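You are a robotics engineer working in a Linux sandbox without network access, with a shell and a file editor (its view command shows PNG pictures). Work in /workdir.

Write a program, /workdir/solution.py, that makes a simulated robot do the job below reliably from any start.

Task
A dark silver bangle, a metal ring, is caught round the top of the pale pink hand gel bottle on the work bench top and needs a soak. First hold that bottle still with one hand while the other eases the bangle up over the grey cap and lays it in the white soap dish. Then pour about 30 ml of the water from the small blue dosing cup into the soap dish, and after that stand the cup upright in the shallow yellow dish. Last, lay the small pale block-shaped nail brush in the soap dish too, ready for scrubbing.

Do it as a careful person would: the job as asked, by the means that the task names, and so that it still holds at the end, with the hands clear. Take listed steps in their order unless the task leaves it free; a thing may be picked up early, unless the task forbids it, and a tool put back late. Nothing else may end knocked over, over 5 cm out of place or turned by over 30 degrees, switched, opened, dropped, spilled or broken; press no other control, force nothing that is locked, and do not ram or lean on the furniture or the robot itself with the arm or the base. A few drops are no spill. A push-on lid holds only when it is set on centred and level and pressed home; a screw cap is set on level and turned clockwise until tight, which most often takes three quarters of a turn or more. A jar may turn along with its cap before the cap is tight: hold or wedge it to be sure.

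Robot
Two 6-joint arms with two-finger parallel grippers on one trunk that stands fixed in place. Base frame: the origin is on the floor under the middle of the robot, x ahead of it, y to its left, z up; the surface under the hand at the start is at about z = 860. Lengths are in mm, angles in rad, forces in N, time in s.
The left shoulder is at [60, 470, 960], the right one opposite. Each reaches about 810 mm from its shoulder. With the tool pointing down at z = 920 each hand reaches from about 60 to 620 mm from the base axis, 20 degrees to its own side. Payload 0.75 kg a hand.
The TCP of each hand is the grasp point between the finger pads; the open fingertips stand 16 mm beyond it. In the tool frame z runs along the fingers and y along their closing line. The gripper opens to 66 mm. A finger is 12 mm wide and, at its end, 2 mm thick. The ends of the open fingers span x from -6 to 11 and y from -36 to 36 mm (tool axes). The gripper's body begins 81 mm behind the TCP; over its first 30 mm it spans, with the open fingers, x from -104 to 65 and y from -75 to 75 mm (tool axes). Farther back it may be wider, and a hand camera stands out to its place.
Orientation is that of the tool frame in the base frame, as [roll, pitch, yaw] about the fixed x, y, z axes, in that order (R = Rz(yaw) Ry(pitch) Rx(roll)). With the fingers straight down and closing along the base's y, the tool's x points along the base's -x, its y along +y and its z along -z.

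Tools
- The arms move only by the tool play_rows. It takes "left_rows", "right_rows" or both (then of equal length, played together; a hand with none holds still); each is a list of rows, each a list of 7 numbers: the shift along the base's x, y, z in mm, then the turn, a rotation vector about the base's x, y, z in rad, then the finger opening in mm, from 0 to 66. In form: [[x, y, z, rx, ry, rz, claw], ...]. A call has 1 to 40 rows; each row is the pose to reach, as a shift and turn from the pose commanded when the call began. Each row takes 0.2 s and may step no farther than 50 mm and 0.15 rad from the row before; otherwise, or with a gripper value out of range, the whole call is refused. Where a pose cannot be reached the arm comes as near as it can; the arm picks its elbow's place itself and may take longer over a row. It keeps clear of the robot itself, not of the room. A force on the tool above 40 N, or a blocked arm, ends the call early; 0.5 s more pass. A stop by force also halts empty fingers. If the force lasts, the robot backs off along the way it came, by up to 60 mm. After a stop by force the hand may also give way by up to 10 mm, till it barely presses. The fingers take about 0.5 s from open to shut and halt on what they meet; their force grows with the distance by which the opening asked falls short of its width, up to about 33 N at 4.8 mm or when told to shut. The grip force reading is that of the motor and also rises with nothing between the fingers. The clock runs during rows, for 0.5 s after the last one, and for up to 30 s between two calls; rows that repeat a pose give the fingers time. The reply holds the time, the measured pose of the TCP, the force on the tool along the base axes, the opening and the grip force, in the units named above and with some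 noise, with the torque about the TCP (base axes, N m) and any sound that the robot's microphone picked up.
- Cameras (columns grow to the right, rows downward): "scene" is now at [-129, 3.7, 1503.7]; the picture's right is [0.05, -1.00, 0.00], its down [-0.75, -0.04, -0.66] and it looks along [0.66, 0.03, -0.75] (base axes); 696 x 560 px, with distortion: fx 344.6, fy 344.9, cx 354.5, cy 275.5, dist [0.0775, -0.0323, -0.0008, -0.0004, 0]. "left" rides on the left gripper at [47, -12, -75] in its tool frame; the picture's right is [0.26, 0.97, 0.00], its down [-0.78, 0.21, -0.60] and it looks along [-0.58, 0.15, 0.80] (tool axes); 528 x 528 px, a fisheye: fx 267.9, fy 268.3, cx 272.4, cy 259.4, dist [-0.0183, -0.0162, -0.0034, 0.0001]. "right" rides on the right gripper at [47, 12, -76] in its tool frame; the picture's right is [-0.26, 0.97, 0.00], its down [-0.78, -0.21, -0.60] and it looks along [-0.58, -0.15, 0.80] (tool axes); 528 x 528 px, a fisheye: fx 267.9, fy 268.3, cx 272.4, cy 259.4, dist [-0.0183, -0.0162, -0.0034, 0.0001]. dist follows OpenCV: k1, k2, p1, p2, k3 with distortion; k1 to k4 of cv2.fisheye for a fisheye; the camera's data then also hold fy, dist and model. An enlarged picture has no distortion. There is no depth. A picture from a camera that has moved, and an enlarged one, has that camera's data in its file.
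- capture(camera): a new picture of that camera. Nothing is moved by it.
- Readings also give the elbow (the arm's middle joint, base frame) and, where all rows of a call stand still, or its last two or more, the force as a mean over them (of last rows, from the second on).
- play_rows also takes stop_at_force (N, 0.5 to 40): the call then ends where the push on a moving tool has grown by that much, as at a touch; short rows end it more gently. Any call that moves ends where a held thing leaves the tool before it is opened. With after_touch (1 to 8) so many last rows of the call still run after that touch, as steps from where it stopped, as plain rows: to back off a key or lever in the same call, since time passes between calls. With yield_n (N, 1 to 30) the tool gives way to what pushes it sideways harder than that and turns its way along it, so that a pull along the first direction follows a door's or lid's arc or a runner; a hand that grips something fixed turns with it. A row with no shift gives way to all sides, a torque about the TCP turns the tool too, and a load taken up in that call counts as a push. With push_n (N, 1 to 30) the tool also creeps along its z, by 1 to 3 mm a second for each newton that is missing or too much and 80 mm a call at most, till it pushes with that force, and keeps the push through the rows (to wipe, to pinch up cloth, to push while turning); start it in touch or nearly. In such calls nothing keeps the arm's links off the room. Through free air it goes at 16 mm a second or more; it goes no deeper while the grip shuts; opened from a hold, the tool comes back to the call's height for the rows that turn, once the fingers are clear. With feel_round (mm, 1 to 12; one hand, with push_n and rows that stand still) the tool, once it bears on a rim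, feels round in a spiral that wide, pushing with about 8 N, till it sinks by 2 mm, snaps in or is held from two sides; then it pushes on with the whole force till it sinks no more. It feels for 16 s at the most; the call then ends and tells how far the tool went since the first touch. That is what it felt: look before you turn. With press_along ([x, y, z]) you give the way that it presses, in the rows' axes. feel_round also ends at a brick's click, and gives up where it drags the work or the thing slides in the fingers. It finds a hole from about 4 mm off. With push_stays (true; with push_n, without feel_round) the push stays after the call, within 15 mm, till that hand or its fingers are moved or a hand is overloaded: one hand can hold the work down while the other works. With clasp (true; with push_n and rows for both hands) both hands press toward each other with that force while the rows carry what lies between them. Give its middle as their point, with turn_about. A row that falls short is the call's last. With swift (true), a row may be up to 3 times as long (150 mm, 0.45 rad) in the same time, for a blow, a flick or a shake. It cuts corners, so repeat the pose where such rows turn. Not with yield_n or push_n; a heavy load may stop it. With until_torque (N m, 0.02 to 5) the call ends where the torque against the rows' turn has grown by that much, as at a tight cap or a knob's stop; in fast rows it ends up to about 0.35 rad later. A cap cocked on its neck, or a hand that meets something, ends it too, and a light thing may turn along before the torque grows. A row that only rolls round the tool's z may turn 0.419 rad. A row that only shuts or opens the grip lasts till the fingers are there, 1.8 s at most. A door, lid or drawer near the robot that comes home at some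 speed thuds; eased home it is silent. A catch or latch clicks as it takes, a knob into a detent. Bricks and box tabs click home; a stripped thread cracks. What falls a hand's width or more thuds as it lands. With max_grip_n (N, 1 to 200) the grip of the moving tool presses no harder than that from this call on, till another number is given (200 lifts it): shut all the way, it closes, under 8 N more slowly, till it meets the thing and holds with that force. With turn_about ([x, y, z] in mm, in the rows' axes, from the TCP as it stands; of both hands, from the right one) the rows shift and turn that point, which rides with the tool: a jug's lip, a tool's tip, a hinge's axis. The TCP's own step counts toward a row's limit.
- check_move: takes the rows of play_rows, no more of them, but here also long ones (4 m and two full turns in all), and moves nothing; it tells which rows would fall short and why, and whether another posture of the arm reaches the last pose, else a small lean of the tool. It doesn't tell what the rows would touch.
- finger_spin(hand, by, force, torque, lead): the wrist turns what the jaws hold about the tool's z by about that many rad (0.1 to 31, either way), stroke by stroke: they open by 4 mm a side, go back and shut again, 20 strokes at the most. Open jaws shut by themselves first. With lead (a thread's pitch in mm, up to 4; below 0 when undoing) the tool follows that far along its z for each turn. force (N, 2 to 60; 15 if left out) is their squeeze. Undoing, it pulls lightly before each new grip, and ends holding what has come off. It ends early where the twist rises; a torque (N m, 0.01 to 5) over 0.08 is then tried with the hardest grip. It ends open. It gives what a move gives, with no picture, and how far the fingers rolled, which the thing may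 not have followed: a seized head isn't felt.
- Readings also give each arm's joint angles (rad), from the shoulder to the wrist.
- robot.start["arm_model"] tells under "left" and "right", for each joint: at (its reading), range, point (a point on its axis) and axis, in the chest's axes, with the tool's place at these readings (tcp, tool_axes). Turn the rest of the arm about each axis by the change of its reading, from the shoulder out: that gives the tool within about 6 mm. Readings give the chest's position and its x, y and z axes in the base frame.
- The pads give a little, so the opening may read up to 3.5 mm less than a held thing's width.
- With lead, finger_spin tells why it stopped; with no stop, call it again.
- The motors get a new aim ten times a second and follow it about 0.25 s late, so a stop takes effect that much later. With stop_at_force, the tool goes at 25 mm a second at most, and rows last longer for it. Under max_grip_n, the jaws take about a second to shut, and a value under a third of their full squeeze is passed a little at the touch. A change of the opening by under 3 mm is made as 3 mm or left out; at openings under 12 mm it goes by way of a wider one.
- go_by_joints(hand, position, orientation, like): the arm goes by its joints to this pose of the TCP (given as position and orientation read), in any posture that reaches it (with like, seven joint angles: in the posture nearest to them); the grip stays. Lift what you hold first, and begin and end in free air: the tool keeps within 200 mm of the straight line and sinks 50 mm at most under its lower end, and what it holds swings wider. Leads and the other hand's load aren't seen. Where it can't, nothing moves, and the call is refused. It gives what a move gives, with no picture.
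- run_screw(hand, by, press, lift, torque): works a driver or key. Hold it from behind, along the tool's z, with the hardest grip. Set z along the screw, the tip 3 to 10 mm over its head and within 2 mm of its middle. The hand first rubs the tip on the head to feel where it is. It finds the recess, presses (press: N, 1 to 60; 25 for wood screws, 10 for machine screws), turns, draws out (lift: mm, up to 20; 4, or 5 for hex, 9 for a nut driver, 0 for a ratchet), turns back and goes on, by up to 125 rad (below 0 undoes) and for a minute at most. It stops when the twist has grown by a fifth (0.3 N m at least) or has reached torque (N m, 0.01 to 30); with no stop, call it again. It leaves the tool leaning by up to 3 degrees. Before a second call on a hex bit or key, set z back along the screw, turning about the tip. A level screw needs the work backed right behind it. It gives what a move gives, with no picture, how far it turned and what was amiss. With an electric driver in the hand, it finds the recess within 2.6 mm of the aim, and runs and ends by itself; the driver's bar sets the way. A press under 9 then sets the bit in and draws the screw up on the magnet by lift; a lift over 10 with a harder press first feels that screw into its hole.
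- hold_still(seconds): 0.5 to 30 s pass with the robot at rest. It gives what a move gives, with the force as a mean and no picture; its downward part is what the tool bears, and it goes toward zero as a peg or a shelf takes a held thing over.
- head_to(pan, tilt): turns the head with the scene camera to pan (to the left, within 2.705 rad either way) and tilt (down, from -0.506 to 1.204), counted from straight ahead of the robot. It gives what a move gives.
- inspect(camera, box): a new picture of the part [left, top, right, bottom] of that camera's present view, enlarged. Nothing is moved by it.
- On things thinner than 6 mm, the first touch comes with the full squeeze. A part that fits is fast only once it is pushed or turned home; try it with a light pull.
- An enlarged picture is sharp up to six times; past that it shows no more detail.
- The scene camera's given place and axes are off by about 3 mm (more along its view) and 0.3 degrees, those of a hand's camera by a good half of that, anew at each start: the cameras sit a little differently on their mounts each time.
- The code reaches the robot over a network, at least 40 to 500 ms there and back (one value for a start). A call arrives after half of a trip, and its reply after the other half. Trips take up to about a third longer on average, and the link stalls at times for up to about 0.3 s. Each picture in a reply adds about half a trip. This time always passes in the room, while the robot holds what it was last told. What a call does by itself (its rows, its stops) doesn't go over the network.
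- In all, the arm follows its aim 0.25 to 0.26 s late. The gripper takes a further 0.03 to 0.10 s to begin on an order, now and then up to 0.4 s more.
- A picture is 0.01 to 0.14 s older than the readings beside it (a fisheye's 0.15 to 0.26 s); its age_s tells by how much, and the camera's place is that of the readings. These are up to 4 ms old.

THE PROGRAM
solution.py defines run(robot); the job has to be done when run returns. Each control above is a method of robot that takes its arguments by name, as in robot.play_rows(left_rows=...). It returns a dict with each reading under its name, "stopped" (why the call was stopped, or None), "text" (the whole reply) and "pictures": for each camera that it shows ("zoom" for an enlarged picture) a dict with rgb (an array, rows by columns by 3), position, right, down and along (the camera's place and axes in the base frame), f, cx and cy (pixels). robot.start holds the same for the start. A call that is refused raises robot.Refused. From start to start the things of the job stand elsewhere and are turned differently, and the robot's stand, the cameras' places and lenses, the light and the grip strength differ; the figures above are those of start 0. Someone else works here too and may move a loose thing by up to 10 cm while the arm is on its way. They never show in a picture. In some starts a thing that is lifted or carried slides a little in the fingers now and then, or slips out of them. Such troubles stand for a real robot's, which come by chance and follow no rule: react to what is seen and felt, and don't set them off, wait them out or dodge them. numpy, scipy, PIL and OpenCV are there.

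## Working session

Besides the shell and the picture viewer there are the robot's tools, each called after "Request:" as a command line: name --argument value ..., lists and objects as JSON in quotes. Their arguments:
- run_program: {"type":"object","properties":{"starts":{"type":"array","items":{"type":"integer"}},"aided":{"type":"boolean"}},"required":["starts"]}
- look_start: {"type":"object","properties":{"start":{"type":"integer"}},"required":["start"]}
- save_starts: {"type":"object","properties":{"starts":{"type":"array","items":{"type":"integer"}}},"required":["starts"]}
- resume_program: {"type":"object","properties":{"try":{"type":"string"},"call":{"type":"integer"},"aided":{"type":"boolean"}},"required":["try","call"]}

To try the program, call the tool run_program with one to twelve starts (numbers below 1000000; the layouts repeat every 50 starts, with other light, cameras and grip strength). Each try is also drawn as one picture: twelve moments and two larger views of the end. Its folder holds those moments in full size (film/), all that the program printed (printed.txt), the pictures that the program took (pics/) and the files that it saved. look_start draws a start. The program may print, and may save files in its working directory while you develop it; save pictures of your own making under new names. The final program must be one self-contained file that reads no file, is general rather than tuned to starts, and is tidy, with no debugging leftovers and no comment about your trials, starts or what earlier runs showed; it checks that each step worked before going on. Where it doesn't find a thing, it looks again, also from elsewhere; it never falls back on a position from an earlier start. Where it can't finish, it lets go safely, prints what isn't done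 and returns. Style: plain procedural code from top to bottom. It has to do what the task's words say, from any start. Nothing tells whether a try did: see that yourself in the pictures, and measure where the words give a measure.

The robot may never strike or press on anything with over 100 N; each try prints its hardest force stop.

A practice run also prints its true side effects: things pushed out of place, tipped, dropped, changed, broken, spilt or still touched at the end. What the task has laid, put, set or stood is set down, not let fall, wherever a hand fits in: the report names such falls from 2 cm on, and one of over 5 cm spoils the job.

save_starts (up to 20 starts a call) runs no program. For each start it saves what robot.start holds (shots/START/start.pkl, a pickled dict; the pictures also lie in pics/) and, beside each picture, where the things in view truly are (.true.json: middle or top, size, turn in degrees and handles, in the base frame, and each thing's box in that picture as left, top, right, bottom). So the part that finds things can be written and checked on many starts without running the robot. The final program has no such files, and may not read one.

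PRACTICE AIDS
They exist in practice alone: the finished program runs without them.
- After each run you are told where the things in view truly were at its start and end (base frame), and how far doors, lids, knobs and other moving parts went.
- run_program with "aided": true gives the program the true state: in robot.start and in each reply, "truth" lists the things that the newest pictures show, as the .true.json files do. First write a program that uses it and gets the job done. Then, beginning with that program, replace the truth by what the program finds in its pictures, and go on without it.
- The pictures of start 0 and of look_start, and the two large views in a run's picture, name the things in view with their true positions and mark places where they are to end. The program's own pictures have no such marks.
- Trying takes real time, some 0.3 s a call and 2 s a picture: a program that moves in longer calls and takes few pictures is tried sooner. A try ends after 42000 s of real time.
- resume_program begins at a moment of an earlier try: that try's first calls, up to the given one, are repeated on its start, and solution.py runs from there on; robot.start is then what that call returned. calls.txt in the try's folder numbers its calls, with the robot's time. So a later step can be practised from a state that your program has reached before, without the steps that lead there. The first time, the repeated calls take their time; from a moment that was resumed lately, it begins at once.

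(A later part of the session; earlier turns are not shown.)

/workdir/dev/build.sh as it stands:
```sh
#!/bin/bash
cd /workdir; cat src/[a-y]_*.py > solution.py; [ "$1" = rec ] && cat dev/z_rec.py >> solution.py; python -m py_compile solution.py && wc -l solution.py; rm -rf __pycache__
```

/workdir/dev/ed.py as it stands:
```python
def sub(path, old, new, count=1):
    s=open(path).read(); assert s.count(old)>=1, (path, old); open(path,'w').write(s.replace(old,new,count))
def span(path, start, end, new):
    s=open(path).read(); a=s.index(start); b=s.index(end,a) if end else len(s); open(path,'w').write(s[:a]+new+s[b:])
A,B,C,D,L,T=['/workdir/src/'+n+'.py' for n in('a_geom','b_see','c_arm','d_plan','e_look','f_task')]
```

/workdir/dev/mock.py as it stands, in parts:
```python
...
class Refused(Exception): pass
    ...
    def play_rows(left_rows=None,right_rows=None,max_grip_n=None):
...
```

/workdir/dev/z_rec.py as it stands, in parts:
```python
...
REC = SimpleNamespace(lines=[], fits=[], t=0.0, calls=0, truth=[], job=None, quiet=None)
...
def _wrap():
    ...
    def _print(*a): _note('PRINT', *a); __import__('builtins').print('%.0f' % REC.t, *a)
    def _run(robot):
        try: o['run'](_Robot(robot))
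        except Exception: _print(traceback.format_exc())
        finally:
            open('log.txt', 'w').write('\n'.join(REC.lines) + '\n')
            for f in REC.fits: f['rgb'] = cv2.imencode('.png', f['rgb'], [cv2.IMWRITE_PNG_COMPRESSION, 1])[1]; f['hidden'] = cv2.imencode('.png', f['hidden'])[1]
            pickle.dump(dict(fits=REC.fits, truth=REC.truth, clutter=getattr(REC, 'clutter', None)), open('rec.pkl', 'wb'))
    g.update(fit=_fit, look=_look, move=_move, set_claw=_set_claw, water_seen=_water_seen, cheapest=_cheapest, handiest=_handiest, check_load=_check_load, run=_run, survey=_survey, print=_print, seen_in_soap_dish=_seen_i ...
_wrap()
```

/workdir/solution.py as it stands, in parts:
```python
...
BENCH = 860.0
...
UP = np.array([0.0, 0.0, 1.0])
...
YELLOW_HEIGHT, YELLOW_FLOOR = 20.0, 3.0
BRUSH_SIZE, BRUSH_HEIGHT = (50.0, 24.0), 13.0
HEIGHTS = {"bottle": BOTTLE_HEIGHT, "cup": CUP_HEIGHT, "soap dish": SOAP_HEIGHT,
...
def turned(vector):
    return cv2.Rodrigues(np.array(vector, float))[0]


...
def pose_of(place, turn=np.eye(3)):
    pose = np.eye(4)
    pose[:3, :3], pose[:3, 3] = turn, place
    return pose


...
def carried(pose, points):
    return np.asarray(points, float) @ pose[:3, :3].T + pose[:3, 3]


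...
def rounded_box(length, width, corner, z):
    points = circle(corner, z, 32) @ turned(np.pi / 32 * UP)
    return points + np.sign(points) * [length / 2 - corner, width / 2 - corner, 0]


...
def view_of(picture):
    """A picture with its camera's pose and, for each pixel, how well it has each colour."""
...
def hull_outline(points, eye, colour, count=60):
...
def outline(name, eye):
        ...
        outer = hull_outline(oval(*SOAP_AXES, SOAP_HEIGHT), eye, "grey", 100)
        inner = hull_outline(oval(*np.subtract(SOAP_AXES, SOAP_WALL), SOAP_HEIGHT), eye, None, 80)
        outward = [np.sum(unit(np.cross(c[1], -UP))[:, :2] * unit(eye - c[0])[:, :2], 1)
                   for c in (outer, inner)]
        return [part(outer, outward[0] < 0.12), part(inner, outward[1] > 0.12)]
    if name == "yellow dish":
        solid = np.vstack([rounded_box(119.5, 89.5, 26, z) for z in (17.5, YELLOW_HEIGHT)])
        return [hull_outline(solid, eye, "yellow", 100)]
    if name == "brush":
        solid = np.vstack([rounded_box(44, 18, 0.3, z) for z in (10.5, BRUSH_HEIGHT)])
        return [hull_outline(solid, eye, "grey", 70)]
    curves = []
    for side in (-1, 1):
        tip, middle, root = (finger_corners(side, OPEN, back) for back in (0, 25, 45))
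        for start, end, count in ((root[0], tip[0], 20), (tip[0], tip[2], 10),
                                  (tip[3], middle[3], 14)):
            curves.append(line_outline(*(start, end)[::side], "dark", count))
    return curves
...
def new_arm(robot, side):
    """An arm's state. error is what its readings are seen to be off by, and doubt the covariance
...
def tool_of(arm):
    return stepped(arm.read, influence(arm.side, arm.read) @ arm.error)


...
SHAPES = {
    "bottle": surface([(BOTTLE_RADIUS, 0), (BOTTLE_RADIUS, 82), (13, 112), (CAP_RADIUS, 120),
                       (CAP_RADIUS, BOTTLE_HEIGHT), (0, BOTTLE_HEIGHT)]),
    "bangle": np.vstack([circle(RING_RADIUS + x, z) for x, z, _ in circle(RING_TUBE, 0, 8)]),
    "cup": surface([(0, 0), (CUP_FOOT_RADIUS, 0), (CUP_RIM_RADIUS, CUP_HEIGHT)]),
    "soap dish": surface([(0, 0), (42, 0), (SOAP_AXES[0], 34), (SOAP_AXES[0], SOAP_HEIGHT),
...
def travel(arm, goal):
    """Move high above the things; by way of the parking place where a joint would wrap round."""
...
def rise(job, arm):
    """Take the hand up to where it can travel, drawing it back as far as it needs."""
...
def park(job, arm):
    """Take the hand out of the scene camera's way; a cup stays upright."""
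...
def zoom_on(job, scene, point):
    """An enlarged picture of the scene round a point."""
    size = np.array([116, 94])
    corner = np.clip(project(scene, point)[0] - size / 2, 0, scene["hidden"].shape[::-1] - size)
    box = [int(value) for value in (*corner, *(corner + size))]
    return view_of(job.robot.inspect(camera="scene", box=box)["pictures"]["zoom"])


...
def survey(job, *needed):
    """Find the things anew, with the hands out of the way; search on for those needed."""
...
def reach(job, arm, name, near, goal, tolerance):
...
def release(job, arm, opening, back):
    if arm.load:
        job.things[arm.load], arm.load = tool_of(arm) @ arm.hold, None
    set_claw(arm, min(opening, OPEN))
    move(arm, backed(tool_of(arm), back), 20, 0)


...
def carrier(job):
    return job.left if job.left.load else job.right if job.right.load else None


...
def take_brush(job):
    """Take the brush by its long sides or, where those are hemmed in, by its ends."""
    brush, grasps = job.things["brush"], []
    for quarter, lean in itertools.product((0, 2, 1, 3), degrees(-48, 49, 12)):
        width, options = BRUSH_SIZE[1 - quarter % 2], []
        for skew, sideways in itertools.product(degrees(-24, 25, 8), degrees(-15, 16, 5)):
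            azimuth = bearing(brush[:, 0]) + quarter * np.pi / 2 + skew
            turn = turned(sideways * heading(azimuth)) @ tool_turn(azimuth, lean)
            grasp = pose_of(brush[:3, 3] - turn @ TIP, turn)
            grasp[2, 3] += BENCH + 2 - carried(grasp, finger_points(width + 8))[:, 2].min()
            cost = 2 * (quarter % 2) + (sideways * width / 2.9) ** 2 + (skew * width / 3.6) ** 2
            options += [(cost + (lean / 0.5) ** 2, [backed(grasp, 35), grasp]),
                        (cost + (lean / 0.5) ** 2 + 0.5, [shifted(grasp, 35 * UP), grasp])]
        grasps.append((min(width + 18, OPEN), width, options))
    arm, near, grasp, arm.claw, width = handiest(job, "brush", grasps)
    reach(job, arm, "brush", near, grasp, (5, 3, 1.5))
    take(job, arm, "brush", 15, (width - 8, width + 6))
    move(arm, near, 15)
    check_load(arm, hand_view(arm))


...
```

```bash
cd /workdir; python - <<'E'
import sys; sys.path.insert(0,'dev')
from ed import *
sub(B,'''    if name == "brush":
        solid''','''    if name == "brush" and eye[2] < 0:
        solid = np.vstack([rounded_box(*BRUSH_SIZE, 1, z) for z in (0, BRUSH_BACK)])
        return [hull_outline(solid, eye, None, 70)]
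    if name == "brush":
        solid''')
sub(A,'BRUSH_SIZE, BRUSH_HEIGHT = (50.0, 24.0), 13.0','BRUSH_SIZE, BRUSH_BACK, BRUSH_HEIGHT = (50.0, 24.0), 7.0, 13.0')
sub(T,'grasp[2, 3] += BENCH + 2 - carried','grasp[2, 3] += BENCH - 1 - carried')
sub(T,'reach(job, arm, "brush", near, grasp, (5, 3, 1.5))','reach(job, arm, "brush", near, grasp, (5, 3, 3))')
E
cat > dev/z_drop.py <<'E'


# ======================= development: drop the brush and record how it looks
def _data():
    g = globals(); P = []
    def _save(kind, view, **more):
        pic = {k: v for k, v in view.items() if k in ('position', 'right', 'down', 'along', 'f', 'fy', 'cx', 'cy', 'dist', 'model', 'pose')}
        P.append(dict(kind=kind, pic=pic, rgb=cv2.imencode('.png', view['rgb'])[1], hidden=cv2.imencode('.png', view['hidden'])[1], **more))
        pickle.dump(P, open('drops.pkl', 'wb'))
    def _true(robot):
        r = robot.capture(camera='scene'); t = [t for t in r['truth'] if t['name'] == 'nail brush' and 'centre' in t]
        return view_of(r['pictures']['scene']), (t[0] if t else None)
    def _main(robot):
        job = SimpleNamespace(robot=robot, left=new_arm(robot, "left"), right=new_arm(robot, "right"), things={}, clutter=cKDTree(np.zeros((1, 3))), holder=None, lifted=set(), laid=set(), filled=None, water=None, measured=True, attempt=0)
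        robot.head_to(pan=0.05, tilt=0.85); rng = np.random.default_rng(int(abs(robot.start['left_position'][0]) * 10))
        survey(job, 'soap dish', 'brush'); flipped = 0
        for k in range(5):
            for arm in (job.left, job.right): park(job, arm)
            scene, t = _true(robot); print('TRUE', t)
            if t is None: return
            _save('scene', scene, true=t, things=dict(job.things), k=k)
            pose = pose_of([*t['centre'][:2], BENCH], turned(np.radians(t['yaw']) * UP))
            if t['tilt'] > 20:
                _save('zoom', zoom_on(job, scene, np.array(t['centre'], float)), true=t, k=k); flipped += 1
                if t['tilt'] < 160: return
                pose = pose @ pose_of(13 * UP, turned([np.pi, 0, 0]))
                if flipped == 2 or REC.t > 150: return
            job.things['brush'] = pose
            try:
                take_brush(job); arm = carrier(job); rise(job, arm)
                tree = cKDTree(np.vstack([job.clutter.data] + [carried(p, SHAPES[n]) for n, p in job.things.items()]))
                for _ in range(200):
                    p = np.array([rng.uniform(310, 500), rng.uniform(-50, 300) * (1 if arm is job.left else -1), BENCH + 5])
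                    if tree.query(p)[0] > 42 and np.linalg.norm(p - tool_of(arm)[:3, 3]) < 300: break
                travel(arm, pose_of(p + 195 * UP, tool_of(arm)[:3, :3]))
                for w in (arm.width + 18, arm.width + 18, 0): robot.play_rows(**{arm.side + '_rows': [[0, 0, 0, 0, 0, 0, float(min(w, 66))]]})
                arm.load = None; print('DROPPED over', p)
            except Setback as e:
                print('Setback', e)
                for arm in (job.left, job.right):
                    if not arm.load and tool_of(arm)[2, 3] < BENCH + 150: release(job, arm, max(arm.claw, arm.width + 12), 45)
    def _run(robot):
        try: _main(_ROBOT(robot))
        except Exception: print(traceback.format_exc())
        finally:
            open('log.txt', 'w').write('\n'.join(REC.lines) + '\n')
            for f in REC.fits: f['rgb'] = cv2.imencode('.png', f['rgb'], [cv2.IMWRITE_PNG_COMPRESSION, 3])[1]; f['hidden'] = cv2.imencode('.png', f['hidden'])[1]
            pickle.dump(dict(fits=REC.fits, truth=REC.truth), open('rec.pkl', 'wb'))
    g['run'] = _run
_data()
E
python - <<'E'
s=open('/workdir/dev/z_rec.py').read()
s=s.replace("g.update(fit=_fit,","g.update(_ROBOT=_Robot, fit=_fit,")
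open('/workdir/dev/z_rec.py','w').write(s)
E
dev/build.sh rec; cat dev/z_drop.py >> solution.py; python -m py_compile solution.py; rm -rf __pycache__
```

```text
1557 solution.py
```

Request:
run_program --starts '[250,251,252,253,254,255,257,259,260,264,265,266]' --aided true

```text
start 250: the program ran to its end; ended at 161 s after 74 calls; force stops 0; side effects: flosspick was dropped, not set down; picture: runs/015_start250/film.png
truly, at the start (base frame, mm): hand gel bottle middle [440.0, -150.0, 926.0], turned 90.0 degrees; silver bangle middle [440.0, -150.0, 955.0], turned 90.0 degrees; soap dish top [391.0, 39.0, 865.0], turned -10.0 degrees; dosing cup middle [464.0, 169.0, 888.0], turned -3.0 degrees; soap dish middle [391.0, 39.0, 883.0], turned -10.0 degrees; coin dish top [331.0, 188.0, 863.0], turned -151.0 degrees; nail brush middle [325.0, -62.0, 866.0], turned -158.0 degrees; hand gel bottle cap middle [440.0, -150.0, 988.0], turned 90.0 degrees; coin dish middle [331.0, 188.0, 870.0], turned -151.0 degrees; rechargeable battery middle [550.0, -170.0, 885.0], turned 90.0 degrees; measuring jug middle [600.0, 100.0, 932.0], turned -170.0 degrees; rechargeable battery middle [570.0, -120.0, 885.0], turned 90.0 degrees; rechargeable battery middle [550.0, -270.0, 885.0], turned 90.0 degrees; rechargeable battery middle [570.0, -220.0, 885.0], turned 90.0 degrees; folded glasses middle [560.0, 290.0, 881.0], turned -98.0 degrees; rechargeable battery middle [570.0, -320.0, 885.0], turned 90.0 degrees
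truly, at the end (base frame, mm): hand gel bottle middle [440.0, -150.0, 926.0], turned 90.0 degrees; silver bangle middle [440.0, -150.0, 955.0], turned 90.0 degrees; soap dish top [375.0, 55.0, 865.0], turned -1.0 degrees; dosing cup middle [464.0, 169.0, 888.0], turned -3.0 degrees; soap dish middle [375.0, 55.0, 883.0], turned -1.0 degrees; coin dish top [331.0, 188.0, 863.0], turned -151.0 degrees; nail brush middle [467.0, 84.0, 866.0], turned 124.0 degrees; alarm test button middle [603.0, -412.0, 937.0], slid to -0.0 (shut 0.0, open 3.0); refill pot middle [580.0, -560.0, 900.0], turned 90.0 degrees; hand gel bottle cap middle [440.0, -150.0, 988.0], turned 90.0 degrees; carbon monoxide alarm middle [601.0, -431.0, 899.0], turned -100.0 degrees; alarm battery cover middle [657.0, -489.0, 965.0], turned to 165.0 degrees (shut 0.0, open 165.0); coin dish middle [331.0, 188.0, 870.0], turned -151.0 degrees; travel pot middle [560.0, -645.0, 892.0], turned 90.0 degrees; folded glasses middle [560.0, 290.0, 881.0], turned -98.0 degrees; rechargeable battery middle [570.0, -320.0, 885.0], turned 90.0 degrees
truly, parts that move: alarm test button slides from 0 (shut) to 3 (open) mm: -0 at the start, -0 to -0 on the way, -0 at the end; alarm battery cover turns from 0 (shut) to 165 (open) degrees: 165 at the start, 165 to 165 on the way, 165 at the end; dental drawer slides from 0 (shut) to 350 (open) mm: 0 at the start, 0 to 0 on the way, 0 at the end; tester probe arm turns from 0 (shut) to 105 (open) degrees: 100 at the start, 100 to 100 on the way, 100 at the end; ultrasonic start button slides from 0 (shut) to 3 (open) mm: -0 at the start, -0 to -0 on the way, -0 at the end
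8 TRUE {'name': 'nail brush', 'centre': [325.0, -62.0, 866.0], 'size': [50.0, 24.0, 13.0], 'yaw': -158.0, 'tilt': 0, 'foot_top_z': [860.0, 873.0]}
50 DROPPED over [457.9 -26.1 865. ]
61 TRUE {'name': 'nail brush', 'centre': [448.0, -48.0, 866.0], 'size': [50.0, 24.0, 13.0], 'yaw': -162.0, 'tilt': 0, 'foot_top_z': [860.0, 873.0]}
95 DROPPED over [497.  -36.5 865. ]
100 TRUE {'name': 'nail brush', 'centre': [461.0, -5.0, 866.0], 'size': [50.0, 24.0, 13.0], 'yaw': 168.0, 'tilt': 0, 'foot_top_z': [860.0, 873.0]}
115 Setback the left hand does not see the brush where it was
125 TRUE {'name': 'nail brush', 'centre': [461.0, -5.0, 866.0], 'size': [50.0, 24.0, 13.0], 'yaw': 168.0, 'tilt': 0, 'foot_top_z': [860.0, 873.0]}
155 Setback the brush has slipped out of the fingers
160 TRUE {'name': 'nail brush', 'centre': [467.0, 84.0, 866.0], 'size': [50.0, 24.0, 13.0], 'yaw': 124.0, 'tilt': 180, 'foot_top_z': [860.0, 873.0]}

start 251: the program ran to its end; ended at 203 s after 87 calls; force stops 0; side effects: flosspick was dropped, not set down; picture: runs/015_start251/film.png
truly, at the start (base frame, mm): hand gel bottle middle [490.0, -150.0, 926.0], turned 90.0 degrees; silver bangle middle [490.0, -150.0, 955.0], turned 90.0 degrees; soap dish top [490.0, 20.0, 865.0], turned 90.0 degrees; dosing cup middle [465.0, 212.0, 888.0], turned -172.0 degrees; soap dish middle [490.0, 20.0, 883.0], turned 90.0 degrees; coin dish top [366.0, 61.0, 863.0], turned 174.0 degrees; nail brush middle [348.0, -123.0, 866.0], turned 25.0 degrees; hand gel bottle cap middle [490.0, -150.0, 988.0], turned 90.0 degrees; coin dish middle [366.0, 61.0, 870.0], turned 174.0 degrees; rechargeable battery middle [600.0, -170.0, 885.0], turned 90.0 degrees; rechargeable battery middle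 [600.0, -270.0, 885.0], turned 90.0 degrees; rechargeable battery middle [620.0, -120.0, 885.0], turned 90.0 degrees; rechargeable battery middle [620.0, -220.0, 885.0], turned 90.0 degrees; rechargeable battery middle [620.0, -320.0, 885.0], turned 90.0 degrees; measuring jug middle [650.0, 100.0, 932.0], turned -170.0 degrees; folded glasses middle [610.0, 290.0, 881.0], turned -98.0 degrees
truly, at the end (base frame, mm): hand gel bottle middle [490.0, -150.0, 926.0], turned 90.0 degrees; silver bangle middle [490.0, -150.0, 955.0], turned 90.0 degrees; soap dish top [490.0, 20.0, 865.0], turned 90.0 degrees; dosing cup middle [465.0, 212.0, 888.0], turned -172.0 degrees; soap dish middle [490.0, 20.0, 883.0], turned 90.0 degrees; coin dish top [366.0, 61.0, 863.0], turned 174.0 degrees; nail brush middle [480.0, -258.0, 866.0], turned -9.0 degrees; hand gel bottle cap middle [490.0, -150.0, 988.0], turned 90.0 degrees; rechargeable battery middle [600.0, -270.0, 885.0], turned 90.0 degrees; rechargeable battery middle [620.0, -220.0, 885.0], turned 90.0 degrees; rechargeable battery middle [600.0, -170.0, 885.0], turned 90.0 degrees; rechargeable battery middle [620.0, -320.0, 885.0], turned 90.0 degrees; rechargeable battery middle [620.0, -120.0, 885.0], turned 90.0 degrees; alarm test button middle [653.0, -412.0, 937.0], slid to -0.0 (shut 0.0, open 3.0); carbon monoxide alarm middle [651.0, -431.0, 899.0], turned -100.0 degrees; tester probe arm middle [789.0, -273.0, 967.0], turned to 100.0 degrees (shut 0.0, open 105.0)
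truly, parts that move: alarm test button slides from 0 (shut) to 3 (open) mm: -0 at the start, -0 to -0 on the way, -0 at the end; alarm battery cover turns from 0 (shut) to 165 (open) degrees: 165 at the start, 165 to 165 on the way, 165 at the end; dental drawer slides from 0 (shut) to 350 (open) mm: 0 at the start, 0 to 0 on the way, 0 at the end; tester probe arm turns from 0 (shut) to 105 (open) degrees: 100 at the start, 100 to 100 on the way, 100 at the end
9 TRUE {'name': 'nail brush', 'centre': [348.0, -123.0, 866.0], 'size': [50.0, 24.0, 13.0], 'yaw': 25.0, 'tilt': 0, 'foot_top_z': [860.0, 873.0]}
57 DROPPED over [ 358.4 -298.   865. ]
60 TRUE {'name': 'nail brush', 'centre': [362.0, -295.0, 866.0], 'size': [50.0, 24.0, 13.0], 'yaw': 26.0, 'tilt': 0, 'foot_top_z': [860.0, 873.0]}
92 DROPPED over [ 341.2 -275.6  865. ]
95 TRUE {'name': 'nail brush', 'centre': [351.0, -270.0, 866.0], 'size': [50.0, 24.0, 13.0], 'yaw': 13.0, 'tilt': 0, 'foot_top_z': [860.0, 873.0]}
126 DROPPED over [ 319.9 -182.1  865. ]
130 TRUE {'name': 'nail brush', 'centre': [318.0, -210.0, 866.0], 'size': [50.0, 24.0, 13.0], 'yaw': 38.0, 'tilt': 0, 'foot_top_z': [860.0, 873.0]}
162 DROPPED over [ 390.  -169.7  865. ]
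166 TRUE {'name': 'nail brush', 'centre': [439.0, -200.0, 866.0], 'size': [50.0, 24.0, 13.0], 'yaw': -16.0, 'tilt': 0, 'foot_top_z': [860.0, 873.0]}
203 DROPPED over [ 473.2 -259.6  865. ]

start 252: the program ran to its end; ended at 182 s after 87 calls; force stops 0; side effects: flosspick was dropped, not set down; picture: runs/015_start252/film.png
truly, at the start (base frame, mm): hand gel bottle middle [440.0, -200.0, 926.0], turned 90.0 degrees; silver bangle middle [440.0, -200.0, 955.0], turned 90.0 degrees; soap dish top [444.0, 87.0, 865.0], turned 88.0 degrees; dosing cup middle [329.0, 177.0, 888.0], turned -158.0 degrees; soap dish middle [444.0, 87.0, 883.0], turned 88.0 degrees; coin dish top [291.0, 14.0, 863.0], turned 135.0 degrees; nail brush middle [326.0, -247.0, 866.0], turned -92.0 degrees; hand gel bottle cap middle [440.0, -200.0, 988.0], turned 90.0 degrees; coin dish middle [291.0, 14.0, 870.0], turned 135.0 degrees; measuring jug middle [600.0, 50.0, 932.0], turned -170.0 degrees; rechargeable battery middle [550.0, -220.0, 885.0], turned 90.0 degrees; rechargeable battery middle [570.0, -170.0, 885.0], turned 90.0 degrees; folded glasses middle [560.0, 240.0, 881.0], turned -98.0 degrees; rechargeable battery middle [570.0, -270.0, 885.0], turned 90.0 degrees; rechargeable battery middle [550.0, -320.0, 885.0], turned 90.0 degrees
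truly, at the end (base frame, mm): 
truly, parts that move: alarm test button slides from 0 (shut) to 3 (open) mm: -0 at the start, -0 to -0 on the way, -0 at the end; alarm battery cover turns from 0 (shut) to 165 (open) degrees: 165 at the start, 165 to 165 on the way, 165 at the end; dental drawer slides from 0 (shut) to 350 (open) mm: 0 at the start, 0 to 0 on the way, 0 at the end; tester probe arm turns from 0 (shut) to 105 (open) degrees: 100 at the start, 100 to 100 on the way, 100 at the end; tester contact slides from 0 (shut) to 2 (open) mm: -0 at the start, -0 to -0 on the way, -0 at the end; alarm battery contact slides from 0 (shut) to 2 (open) mm: -0 at the start, -0 to -0 on the way, -0 at the end
8 TRUE {'name': 'nail brush', 'centre': [326.0, -247.0, 866.0], 'size': [50.0, 24.0, 13.0], 'yaw': -92.0, 'tilt': 0, 'foot_top_z': [860.0, 873.0]}
47 DROPPED over [ 328.7 -225.9  865. ]
51 TRUE {'name': 'nail brush', 'centre': [328.0, -241.0, 866.0], 'size': [50.0, 24.0, 13.0], 'yaw': -98.0, 'tilt': 0, 'foot_top_z': [860.0, 873.0]}
81 DROPPED over [ 477.6 -268.7  865. ]
86 TRUE {'name': 'nail brush', 'centre': [469.0, -271.0, 866.0], 'size': [50.0, 24.0, 13.0], 'yaw': -83.0, 'tilt': 0, 'foot_top_z': [860.0, 873.0]}
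119 DROPPED over [ 354.8 -131.6  865. ]
124 TRUE {'name': 'nail brush', 'centre': [343.0, -143.0, 866.0], 'size': [50.0, 24.0, 13.0], 'yaw': -124.0, 'tilt': 0, 'foot_top_z': [860.0, 873.0]}
152 DROPPED over [ 433.5 -299.7  865. ]
155 TRUE {'name': 'nail brush', 'centre': [434.0, -300.0, 866.0], 'size': [50.0, 24.0, 13.0], 'yaw': -120.0, 'tilt': 0, 'foot_top_z': [860.0, 873.0]}
182 DROPPED over [ 356.3 -185.9  865. ]

start 253: the program ran to its end; ended at 173 s after 87 calls; force stops 0; side effects: flosspick was dropped, not set down; picture: runs/015_start253/film.png
truly, at the start (base frame, mm): hand gel bottle middle [490.0, -150.0, 926.0], turned 90.0 degrees; silver bangle middle [490.0, -150.0, 955.0], turned 90.0 degrees; soap dish top [490.0, 20.0, 865.0], turned 90.0 degrees; dosing cup middle [520.0, 252.0, 888.0], turned 25.0 degrees; soap dish middle [490.0, 20.0, 883.0], turned 90.0 degrees; coin dish top [377.0, 95.0, 863.0], turned -71.0 degrees; nail brush middle [392.0, -164.0, 866.0], turned 80.0 degrees; coin dish middle [377.0, 95.0, 870.0], turned -71.0 degrees; hand gel bottle cap middle [490.0, -150.0, 988.0], turned 90.0 degrees; soda cup middle [620.0, -740.0, 900.0], turned 90.0 degrees; travel pot middle [610.0, -645.0, 892.0], turned 90.0 degrees; refill pot middle [630.0, -560.0, 900.0], turned 90.0 degrees; measuring jug middle [650.0, 100.0, 932.0], turned -170.0 degrees; kitchen scale middle [655.0, -920.0, 869.0], turned 0.0 degrees; folded glasses middle [610.0, 290.0, 881.0], turned -98.0 degrees
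truly, at the end (base frame, mm): hand gel bottle middle [490.0, -150.0, 926.0], turned 90.0 degrees; silver bangle middle [490.0, -150.0, 955.0], turned 90.0 degrees; soap dish top [490.0, 20.0, 865.0], turned 90.0 degrees; dosing cup middle [520.0, 252.0, 888.0], turned 25.0 degrees; soap dish middle [490.0, 20.0, 883.0], turned 90.0 degrees; coin dish top [377.0, 95.0, 863.0], turned -71.0 degrees; nail brush middle [413.0, -294.0, 866.0], turned 42.0 degrees; hand gel bottle cap middle [490.0, -150.0, 988.0], turned 90.0 degrees; rechargeable battery middle [600.0, -270.0, 885.0], turned 90.0 degrees; rechargeable battery middle [620.0, -320.0, 885.0], turned 90.0 degrees; rechargeable battery middle [620.0, -220.0, 885.0], turned 90.0 degrees; rechargeable battery middle [600.0, -170.0, 885.0], turned 90.0 degrees; alarm test button middle [653.0, -412.0, 937.0], slid to -0.0 (shut 0.0, open 3.0); carbon monoxide alarm middle [651.0, -431.0, 899.0], turned -100.0 degrees; rechargeable battery middle [620.0, -120.0, 885.0], turned 90.0 degrees; teal toothbrush button middle [774.0, -400.0, 975.0], slid to -0.0 (shut 0.0, open 3.0)
truly, parts that move: alarm test button slides from 0 (shut) to 3 (open) mm: -0 at the start, -0 to -0 on the way, -0 at the end; alarm battery cover turns from 0 (shut) to 165 (open) degrees: 165 at the start, 165 to 165 on the way, 165 at the end; dental drawer slides from 0 (shut) to 350 (open) mm: 0 at the start, 0 to 0 on the way, 0 at the end; teal toothbrush button slides from 0 (shut) to 3 (open) mm: -0 at the start, -0 to -0 on the way, -0 at the end
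8 TRUE {'name': 'nail brush', 'centre': [392.0, -164.0, 866.0], 'size': [50.0, 24.0, 13.0], 'yaw': 80.0, 'tilt': 0, 'foot_top_z': [860.0, 873.0]}
47 DROPPED over [318.  -50.3 865. ]
51 TRUE {'name': 'nail brush', 'centre': [321.0, -44.0, 866.0], 'size': [50.0, 24.0, 13.0], 'yaw': 78.0, 'tilt': 0, 'foot_top_z': [860.0, 873.0]}
80 DROPPED over [390.6 -27.6 865. ]
84 TRUE {'name': 'nail brush', 'centre': [382.0, -28.0, 866.0], 'size': [50.0, 24.0, 13.0], 'yaw': 76.0, 'tilt': 0, 'foot_top_z': [860.0, 873.0]}
110 DROPPED over [389.8 -76.5 865. ]
114 TRUE {'name': 'nail brush', 'centre': [372.0, -75.0, 866.0], 'size': [50.0, 24.0, 13.0], 'yaw': 61.0, 'tilt': 0, 'foot_top_z': [860.0, 873.0]}
140 DROPPED over [ 371.9 -136.   865. ]
144 TRUE {'name': 'nail brush', 'centre': [368.0, -130.0, 866.0], 'size': [50.0, 24.0, 13.0], 'yaw': 71.0, 'tilt': 0, 'foot_top_z': [860.0, 873.0]}
173 DROPPED over [ 436.4 -295.9  865. ]

start 254: the program ran to its end; ended at 212 s after 91 calls; force stops 0; side effects: flosspick was dropped, not set down; picture: runs/015_start254/film.png
truly, at the start (base frame, mm): hand gel bottle middle [440.0, -200.0, 926.0], turned 90.0 degrees; silver bangle middle [440.0, -200.0, 955.0], turned 90.0 degrees; soap dish top [440.0, -30.0, 865.0], turned 90.0 degrees; dosing cup middle [469.0, 185.0, 888.0], turned 66.0 degrees; soap dish middle [440.0, -30.0, 883.0], turned 90.0 degrees; coin dish top [307.0, 199.0, 863.0], turned 36.0 degrees; nail brush middle [309.0, -47.0, 866.0], turned 28.0 degrees; hand gel bottle cap middle [440.0, -200.0, 988.0], turned 90.0 degrees; coin dish middle [307.0, 199.0, 870.0], turned 36.0 degrees; rechargeable battery middle [550.0, -220.0, 885.0], turned 90.0 degrees; measuring jug middle [600.0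, 50.0, 932.0], turned -170.0 degrees; rechargeable battery middle [570.0, -170.0, 885.0], turned 90.0 degrees; folded glasses middle [560.0, 240.0, 881.0], turned -98.0 degrees; rechargeable battery middle [570.0, -270.0, 885.0], turned 90.0 degrees; rechargeable battery middle [550.0, -320.0, 885.0], turned 90.0 degrees
truly, at the end (base frame, mm): hand gel bottle middle [440.0, -200.0, 926.0], turned 90.0 degrees; silver bangle middle [440.0, -200.0, 955.0], turned 90.0 degrees; soap dish top [440.0, -30.0, 865.0], turned 90.0 degrees; dosing cup middle [469.0, 185.0, 888.0], turned 66.0 degrees; soap dish middle [440.0, -30.0, 883.0], turned 90.0 degrees; coin dish top [307.0, 199.0, 863.0], turned 36.0 degrees; nail brush middle [324.0, -271.0, 866.0], turned 5.0 degrees; hand gel bottle cap middle [440.0, -200.0, 988.0], turned 90.0 degrees; rechargeable battery middle [550.0, -220.0, 885.0], turned 90.0 degrees; rechargeable battery middle [550.0, -320.0, 885.0], turned 90.0 degrees; rechargeable battery middle [570.0, -270.0, 885.0], turned 90.0 degrees; rechargeable battery middle [570.0, -170.0, 885.0], turned 90.0 degrees; rechargeable battery middle [570.0, -370.0, 885.0], turned 90.0 degrees; coin dish middle [307.0, 199.0, 870.0], turned 36.0 degrees; comb middle [660.0, -150.0, 862.0], turned -92.0 degrees; battery tester middle [701.0, -300.0, 899.0], turned -82.0 degrees
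truly, parts that move: alarm test button slides from 0 (shut) to 3 (open) mm: -0 at the start, -0 to -0 on the way, -0 at the end; alarm battery cover turns from 0 (shut) to 165 (open) degrees: 165 at the start, 165 to 165 on the way, 165 at the end; dental drawer slides from 0 (shut) to 350 (open) mm: 0 at the start, 0 to 0 on the way, 0 at the end; tester probe arm turns from 0 (shut) to 105 (open) degrees: 100 at the start, 100 to 100 on the way, 100 at the end
9 TRUE {'name': 'nail brush', 'centre': [309.0, -47.0, 866.0], 'size': [50.0, 24.0, 13.0], 'yaw': 28.0, 'tilt': 0, 'foot_top_z': [860.0, 873.0]}
49 DROPPED over [ 364.9 -125.9  865. ]
53 TRUE {'name': 'nail brush', 'centre': [363.0, -130.0, 866.0], 'size': [50.0, 24.0, 13.0], 'yaw': 26.0, 'tilt': 0, 'foot_top_z': [860.0, 873.0]}
88 DROPPED over [376.4  39.4 865. ]
98 TRUE {'name': 'nail brush', 'centre': [391.0, 41.0, 866.0], 'size': [50.0, 24.0, 13.0], 'yaw': 25.0, 'tilt': 0, 'foot_top_z': [860.0, 873.0]}
136 DROPPED over [ 328.5 -152.4  865. ]
146 TRUE {'name': 'nail brush', 'centre': [342.0, -147.0, 866.0], 'size': [50.0, 24.0, 13.0], 'yaw': 11.0, 'tilt': 0, 'foot_top_z': [860.0, 873.0]}
175 DROPPED over [ 335.1 -134.5  865. ]
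179 TRUE {'name': 'nail brush', 'centre': [330.0, -139.0, 866.0], 'size': [50.0, 24.0, 13.0], 'yaw': -11.0, 'tilt': 0, 'foot_top_z': [860.0, 873.0]}
212 DROPPED over [ 316.5 -271.   865. ]

start 255: the program ran to its end; ended at 185 s after 88 calls; force stops 0; side effects: flosspick was dropped, not set down; picture: runs/015_start255/film.png
truly, at the start (base frame, mm): hand gel bottle middle [440.0, -150.0, 926.0], turned 90.0 degrees; silver bangle middle [440.0, -150.0, 955.0], turned 90.0 degrees; soap dish top [360.0, 39.0, 865.0], turned -158.0 degrees; dosing cup middle [456.0, 210.0, 888.0], turned 76.0 degrees; soap dish middle [360.0, 39.0, 883.0], turned -158.0 degrees; coin dish top [341.0, 206.0, 863.0], turned 34.0 degrees; nail brush middle [348.0, -109.0, 866.0], turned 83.0 degrees; hand gel bottle cap middle [440.0, -150.0, 988.0], turned 90.0 degrees; coin dish middle [341.0, 206.0, 870.0], turned 34.0 degrees; rechargeable battery middle [570.0, -120.0, 885.0], turned 90.0 degrees; measuring jug middle [600.0, 100.0, 932.0], turned -170.0 degrees; rechargeable battery middle [570.0, -220.0, 885.0], turned 90.0 degrees; rechargeable battery middle [550.0, -270.0, 885.0], turned 90.0 degrees; folded glasses middle [560.0, 290.0, 881.0], turned -98.0 degrees; rechargeable battery middle [570.0, -320.0, 885.0], turned 90.0 degrees
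truly, at the end (base frame, mm): hand gel bottle middle [440.0, -150.0, 926.0], turned 90.0 degrees; silver bangle middle [440.0, -150.0, 955.0], turned 90.0 degrees; soap dish top [360.0, 39.0, 865.0], turned -158.0 degrees; dosing cup middle [456.0, 210.0, 888.0], turned 76.0 degrees; soap dish middle [360.0, 39.0, 883.0], turned -158.0 degrees; coin dish top [341.0, 206.0, 863.0], turned 34.0 degrees; nail brush middle [381.0, -76.0, 866.0], turned 50.0 degrees; hand gel bottle cap middle [440.0, -150.0, 988.0], turned 90.0 degrees; rechargeable battery middle [550.0, -170.0, 885.0], turned 90.0 degrees; rechargeable battery middle [570.0, -120.0, 885.0], turned 90.0 degrees; rechargeable battery middle [570.0, -220.0, 885.0], turned 90.0 degrees; rechargeable battery middle [550.0, -270.0, 885.0], turned 90.0 degrees; measuring jug middle [600.0, 100.0, 932.0], turned -170.0 degrees; comb middle [660.0, -100.0, 862.0], turned -92.0 degrees; coin dish middle [341.0, 206.0, 870.0], turned 34.0 degrees; rechargeable battery middle [570.0, -320.0, 885.0], turned 90.0 degrees
truly, parts that move: alarm test button slides from 0 (shut) to 3 (open) mm: -0 at the start, -0 to -0 on the way, -0 at the end; alarm battery cover turns from 0 (shut) to 165 (open) degrees: 165 at the start, 165 to 165 on the way, 165 at the end; dental drawer slides from 0 (shut) to 350 (open) mm: 0 at the start, 0 to 0 on the way, 0 at the end; tester probe arm turns from 0 (shut) to 105 (open) degrees: 100 at the start, 100 to 100 on the way, 100 at the end; alarm battery contact slides from 0 (shut) to 2 (open) mm: -0 at the start, -0 to -0 on the way, -0 at the end
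9 TRUE {'name': 'nail brush', 'centre': [348.0, -109.0, 866.0], 'size': [50.0, 24.0, 13.0], 'yaw': 83.0, 'tilt': 0, 'foot_top_z': [860.0, 873.0]}
49 DROPPED over [454.2   4.7 865. ]
54 TRUE {'name': 'nail brush', 'centre': [446.0, 2.0, 866.0], 'size': [50.0, 24.0, 13.0], 'yaw': 85.0, 'tilt': 0, 'foot_top_z': [860.0, 873.0]}
89 DROPPED over [326.8 -75.6 865. ]
94 TRUE {'name': 'nail brush', 'centre': [316.0, -67.0, 866.0], 'size': [50.0, 24.0, 13.0], 'yaw': 54.0, 'tilt': 0, 'foot_top_z': [860.0, 873.0]}
121 DROPPED over [ 387.9 -254.1  865. ]
124 TRUE {'name': 'nail brush', 'centre': [385.0, -260.0, 866.0], 'size': [50.0, 24.0, 13.0], 'yaw': 47.0, 'tilt': 0, 'foot_top_z': [860.0, 873.0]}
153 DROPPED over [ 322.6 -140.8  865. ]
156 TRUE {'name': 'nail brush', 'centre': [326.0, -137.0, 866.0], 'size': [50.0, 24.0, 13.0], 'yaw': 47.0, 'tilt': 0, 'foot_top_z': [860.0, 873.0]}
185 DROPPED over [382.9 -75.1 865. ]

start 257: the program ran to its end; ended at 115 s after 60 calls; force stops 1, the hardest at 40 N; side effects: flosspick was dropped, not set down; picture: runs/015_start257/film.png
truly, at the start (base frame, mm): hand gel bottle middle [440.0, -150.0, 926.0], turned 90.0 degrees; silver bangle middle [440.0, -150.0, 955.0], turned 90.0 degrees; soap dish top [440.0, 20.0, 865.0], turned 90.0 degrees; dosing cup middle [428.0, 256.0, 888.0], turned 141.0 degrees; soap dish middle [440.0, 20.0, 883.0], turned 90.0 degrees; coin dish top [306.0, 191.0, 863.0], turned 18.0 degrees; nail brush middle [279.0, -91.0, 866.0], turned 156.0 degrees; hand gel bottle cap middle [440.0, -150.0, 988.0], turned 90.0 degrees; coin dish middle [306.0, 191.0, 870.0], turned 18.0 degrees; rechargeable battery middle [550.0, -170.0, 885.0], turned 90.0 degrees; rechargeable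 battery middle [570.0, -120.0, 885.0], turned 90.0 degrees; rechargeable battery middle [570.0, -220.0, 885.0], turned 90.0 degrees; measuring jug middle [600.0, 100.0, 932.0], turned -170.0 degrees; rechargeable battery middle [550.0, -270.0, 885.0], turned 90.0 degrees; folded glasses middle [560.0, 290.0, 881.0], turned -98.0 degrees; rechargeable battery middle [570.0, -320.0, 885.0], turned 90.0 degrees
truly, at the end (base frame, mm): hand gel bottle middle [440.0, -150.0, 926.0], turned 90.0 degrees; silver bangle middle [440.0, -150.0, 955.0], turned 90.0 degrees; soap dish top [438.0, 90.0, 865.0], turned 87.0 degrees; dosing cup middle [428.0, 256.0, 888.0], turned 141.0 degrees; soap dish middle [438.0, 90.0, 883.0], turned 87.0 degrees; coin dish top [306.0, 191.0, 863.0], turned 18.0 degrees; nail brush middle [346.0, 83.0, 866.0], turned 133.0 degrees; alarm test button middle [603.0, -412.0, 937.0], slid to -0.0 (shut 0.0, open 3.0); refill pot middle [580.0, -560.0, 900.0], turned 90.0 degrees; hand gel bottle cap middle [440.0, -150.0, 988.0], turned 90.0 degrees; carbon monoxide alarm middle [601.0, -431.0, 899.0], turned -100.0 degrees; coin dish middle [306.0, 191.0, 870.0], turned 18.0 degrees; alarm battery cover middle [657.0, -489.0, 965.0], turned to 165.0 degrees (shut 0.0, open 165.0); travel pot middle [560.0, -645.0, 892.0], turned 90.0 degrees; folded glasses middle [560.0, 290.0, 881.0], turned -98.0 degrees; rechargeable battery middle [570.0, -320.0, 885.0], turned 90.0 degrees
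truly, parts that move: alarm test button slides from 0 (shut) to 3 (open) mm: -0 at the start, -0 to -0 on the way, -0 at the end; alarm battery cover turns from 0 (shut) to 165 (open) degrees: 165 at the start, 165 to 165 on the way, 165 at the end; dental drawer slides from 0 (shut) to 350 (open) mm: 0 at the start, 0 to 0 on the way, 0 at the end
8 TRUE {'name': 'nail brush', 'centre': [279.0, -91.0, 866.0], 'size': [50.0, 24.0, 13.0], 'yaw': 156.0, 'tilt': 0, 'foot_top_z': [860.0, 873.0]}
50 DROPPED over [358.9  21.5 865. ]
59 TRUE {'name': 'nail brush', 'centre': [366.0, 19.0, 866.0], 'size': [50.0, 24.0, 13.0], 'yaw': 157.0, 'tilt': 0, 'foot_top_z': [860.0, 873.0]}
86 DROPPED over [347.9 111.5 865. ]
89 TRUE {'name': 'nail brush', 'centre': [346.0, 83.0, 866.0], 'size': [50.0, 24.0, 13.0], 'yaw': 133.0, 'tilt': 180, 'foot_top_z': [860.0, 873.0]}
106 Setback the left arm was stopped: stopped in row 3 (left hand): the force on the tool passed its limit at 40 N (the readings are from after the stop); the commanded pose is now the measured one
114 TRUE {'name': 'nail brush', 'centre': [346.0, 83.0, 866.0], 'size': [50.0, 24.0, 13.0], 'yaw': 133.0, 'tilt': 180, 'foot_top_z': [860.0, 873.0]}

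start 259: the program ran to its end; ended at 89 s after 43 calls; force stops 1, the hardest at 42 N; side effects: flosspick was dropped, not set down; picture: runs/015_start259/film.png
truly, at the start (base frame, mm): hand gel bottle middle [440.0, -200.0, 926.0], turned 90.0 degrees; silver bangle middle [440.0, -200.0, 955.0], turned 90.0 degrees; soap dish top [424.0, -61.0, 865.0], turned -95.0 degrees; dosing cup middle [431.0, 178.0, 888.0], turned 113.0 degrees; soap dish middle [424.0, -61.0, 883.0], turned -95.0 degrees; coin dish top [321.0, 123.0, 863.0], turned 16.0 degrees; nail brush middle [310.0, -103.0, 866.0], turned -34.0 degrees; hand gel bottle cap middle [440.0, -200.0, 988.0], turned 90.0 degrees; coin dish middle [321.0, 123.0, 870.0], turned 16.0 degrees; rechargeable battery middle [550.0, -220.0, 885.0], turned 90.0 degrees; rechargeable battery middle [570.0, -170.0, 885.0], turned 90.0 degrees; rechargeable battery middle [550.0, -320.0, 885.0], turned 90.0 degrees; measuring jug middle [600.0, 50.0, 932.0], turned -170.0 degrees; rechargeable battery middle [570.0, -270.0, 885.0], turned 90.0 degrees; folded glasses middle [560.0, 240.0, 881.0], turned -98.0 degrees; rechargeable battery middle [570.0, -370.0, 885.0], turned 90.0 degrees
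truly, at the end (base frame, mm): hand gel bottle middle [440.0, -200.0, 926.0], turned 90.0 degrees; silver bangle middle [440.0, -200.0, 955.0], turned 90.0 degrees; soap dish top [424.0, -61.0, 865.0], turned -95.0 degrees; dosing cup middle [431.0, 178.0, 888.0], turned 113.0 degrees; soap dish middle [424.0, -61.0, 883.0], turned -95.0 degrees; coin dish top [321.0, 123.0, 863.0], turned 16.0 degrees; nail brush middle [297.0, -79.0, 866.0], turned -36.0 degrees; hand gel bottle cap middle [440.0, -200.0, 988.0], turned 90.0 degrees; alarm test button middle [603.0, -462.0, 937.0], slid to -0.0 (shut 0.0, open 3.0); rechargeable battery middle [570.0, -370.0, 885.0], turned 90.0 degrees; carbon monoxide alarm middle [602.0, -480.0, 899.0], turned -100.0 degrees; rechargeable battery middle [550.0, -320.0, 885.0], turned 90.0 degrees; refill pot middle [580.0, -610.0, 900.0], turned 90.0 degrees; alarm battery cover middle [657.0, -538.0, 965.0], turned to 165.0 degrees (shut 0.0, open 165.0); travel pot middle [560.0, -695.0, 892.0], turned 90.0 degrees; rechargeable battery middle [570.0, -270.0, 885.0], turned 90.0 degrees
truly, parts that move: alarm test button slides from 0 (shut) to 3 (open) mm: -0 at the start, -0 to -0 on the way, -0 at the end; alarm battery cover turns from 0 (shut) to 165 (open) degrees: 165 at the start, 165 to 165 on the way, 165 at the end; dental drawer slides from 0 (shut) to 350 (open) mm: 0 at the start, 0 to 0 on the way, 0 at the end
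8 TRUE {'name': 'nail brush', 'centre': [310.0, -103.0, 866.0], 'size': [50.0, 24.0, 13.0], 'yaw': -34.0, 'tilt': 0, 'foot_top_z': [860.0, 873.0]}
53 DROPPED over [318.  -50.3 865. ]
59 TRUE {'name': 'nail brush', 'centre': [297.0, -79.0, 866.0], 'size': [50.0, 24.0, 13.0], 'yaw': -36.0, 'tilt': 180, 'foot_top_z': [860.0, 873.0]}
79 Setback the right arm was stopped: stopped in row 3 (right hand): the force on the tool passed its limit at 42 N (the readings are from after the stop); the commanded pose is now the measured one
88 TRUE {'name': 'nail brush', 'centre': [297.0, -79.0, 866.0], 'size': [50.0, 24.0, 13.0], 'yaw': -36.0, 'tilt': 180, 'foot_top_z': [860.0, 873.0]}

start 260: the program ran to its end; ended at 91 s after 43 calls; force stops 1, the hardest at 40 N; side effects: flosspick was dropped, not set down; picture: runs/015_start260/film.png
truly, at the start (base frame, mm): hand gel bottle middle [490.0, -100.0, 926.0], turned 90.0 degrees; silver bangle middle [490.0, -100.0, 955.0], turned 90.0 degrees; soap dish top [461.0, 65.0, 865.0], turned -2.0 degrees; dosing cup middle [509.0, 310.0, 888.0], turned 44.0 degrees; soap dish middle [461.0, 65.0, 883.0], turned -2.0 degrees; coin dish top [344.0, 238.0, 863.0], turned -180.0 degrees; nail brush middle [334.0, -137.0, 866.0], turned -106.0 degrees; coin dish middle [344.0, 238.0, 870.0], turned -180.0 degrees; soda cup middle [620.0, -690.0, 900.0], turned 90.0 degrees; travel pot middle [610.0, -595.0, 892.0], turned 90.0 degrees; hand gel bottle cap middle [490.0, -100.0, 988.0], turned 90.0 degrees; refill pot middle [630.0, -510.0, 900.0], turned 90.0 degrees; measuring jug middle [650.0, 150.0, 932.0], turned -170.0 degrees; folded glasses middle [610.0, 340.0, 881.0], turned -98.0 degrees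; kitchen scale middle [655.0, -870.0, 869.0], turned 0.0 degrees
truly, at the end (base frame, mm): hand gel bottle middle [490.0, -100.0, 926.0], turned 90.0 degrees; silver bangle middle [490.0, -100.0, 955.0], turned 90.0 degrees; soap dish top [461.0, 65.0, 865.0], turned -2.0 degrees; dosing cup middle [509.0, 310.0, 888.0], turned 44.0 degrees; soap dish middle [461.0, 65.0, 883.0], turned -2.0 degrees; coin dish top [344.0, 238.0, 863.0], turned -180.0 degrees; nail brush middle [328.0, 123.0, 866.0], turned -137.0 degrees; coin dish middle [344.0, 238.0, 870.0], turned -180.0 degrees; refill pot middle [630.0, -510.0, 900.0], turned 90.0 degrees; travel pot middle [610.0, -595.0, 892.0], turned 90.0 degrees; folded glasses middle [610.0, 340.0, 881.0], turned -98.0 degrees; alarm test button middle [653.0, -362.0, 937.0], slid to -0.0 (shut 0.0, open 3.0)
truly, parts that move: alarm test button slides from 0 (shut) to 3 (open) mm: -0 at the start, -0 to -0 on the way, -0 at the end; alarm battery cover turns from 0 (shut) to 165 (open) degrees: 165 at the start, 165 to 165 on the way, 165 at the end; dental drawer slides from 0 (shut) to 350 (open) mm: 0 at the start, 0 to 0 on the way, 0 at the end
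8 TRUE {'name': 'nail brush', 'centre': [334.0, -137.0, 866.0], 'size': [50.0, 24.0, 13.0], 'yaw': -106.0, 'tilt': 0, 'foot_top_z': [860.0, 873.0]}
54 DROPPED over [365.6 118.1 865. ]
58 TRUE {'name': 'nail brush', 'centre': [328.0, 123.0, 866.0], 'size': [50.0, 24.0, 13.0], 'yaw': -137.0, 'tilt': 180, 'foot_top_z': [860.0, 873.0]}
78 Setback the left arm was stopped: stopped in row 3 (left hand): the force on the tool passed its limit at 40 N (the readings are from after the stop); the commanded pose is now the measured one
90 TRUE {'name': 'nail brush', 'centre': [328.0, 123.0, 866.0], 'size': [50.0, 24.0, 13.0], 'yaw': -137.0, 'tilt': 180, 'foot_top_z': [860.0, 873.0]}

start 264: the program ran to its end; ended at 104 s after 44 calls; force stops 1, the hardest at 40 N; side effects: flosspick was dropped, not set down; picture: runs/015_start264/film.png
truly, at the start (base frame, mm): hand gel bottle middle [490.0, -150.0, 926.0], turned 90.0 degrees; silver bangle middle [490.0, -150.0, 955.0], turned 90.0 degrees; soap dish top [424.0, -21.0, 865.0], turned -105.0 degrees; dosing cup middle [471.0, 93.0, 888.0], turned 109.0 degrees; soap dish middle [424.0, -21.0, 883.0], turned -105.0 degrees; coin dish top [439.0, 248.0, 863.0], turned -17.0 degrees; nail brush middle [540.0, -77.0, 866.0], turned -140.0 degrees; coin dish middle [439.0, 248.0, 870.0], turned -17.0 degrees; hand gel bottle cap middle [490.0, -150.0, 988.0], turned 90.0 degrees; soda cup middle [620.0, -740.0, 900.0], turned 90.0 degrees; travel pot middle [610.0, -645.0, 892.0], turned 90.0 degrees; refill pot middle [630.0, -560.0, 900.0], turned 90.0 degrees; measuring jug middle [650.0, 100.0, 932.0], turned -170.0 degrees; kitchen scale middle [655.0, -920.0, 869.0], turned 0.0 degrees
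truly, at the end (base frame, mm): hand gel bottle middle [484.0, -155.0, 927.0], turned 88.0 degrees; silver bangle middle [489.0, -151.0, 958.0], turned 96.0 degrees; soap dish top [424.0, -21.0, 865.0], turned -105.0 degrees; dosing cup middle [471.0, 93.0, 888.0], turned 109.0 degrees; soap dish middle [424.0, -21.0, 883.0], turned -105.0 degrees; coin dish top [439.0, 248.0, 863.0], turned -17.0 degrees; nail brush middle [507.0, -89.0, 866.0], turned -154.0 degrees; coin dish middle [439.0, 248.0, 870.0], turned -17.0 degrees; hand gel bottle cap middle [484.0, -155.0, 989.0], turned 88.0 degrees; alarm test button middle [653.0, -412.0, 937.0], slid to -0.0 (shut 0.0, open 3.0); refill pot middle [630.0, -560.0, 900.0], turned 90.0 degrees; travel pot middle [610.0, -645.0, 892.0], turned 90.0 degrees; carbon monoxide alarm middle [651.0, -431.0, 899.0], turned -100.0 degrees; alarm battery cover middle [707.0, -489.0, 965.0], turned to 165.0 degrees (shut 0.0, open 165.0); rechargeable battery middle [620.0, -320.0, 885.0], turned 90.0 degrees; folded glasses middle [610.0, 290.0, 881.0], turned -98.0 degrees
truly, parts that move: alarm test button slides from 0 (shut) to 3 (open) mm: -0 at the start, -0 to -0 on the way, -0 at the end; alarm battery cover turns from 0 (shut) to 165 (open) degrees: 165 at the start, 165 to 165 on the way, 165 at the end; dental drawer slides from 0 (shut) to 350 (open) mm: 0 at the start, 0 to 0 on the way, 0 at the end
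8 TRUE {'name': 'nail brush', 'centre': [540.0, -77.0, 866.0], 'size': [50.0, 24.0, 13.0], 'yaw': -140.0, 'tilt': 0, 'foot_top_z': [860.0, 873.0]}
35 Setback the right arm was stopped: stopped in row 4 (right hand): the force on the tool passed its limit at 40 N (the readings are from after the stop); the commanded pose is now the measured one
44 TRUE {'name': 'nail brush', 'centre': [540.0, -77.0, 866.0], 'size': [50.0, 24.0, 13.0], 'yaw': -140.0, 'tilt': 0, 'foot_top_z': [860.0, 873.0]}
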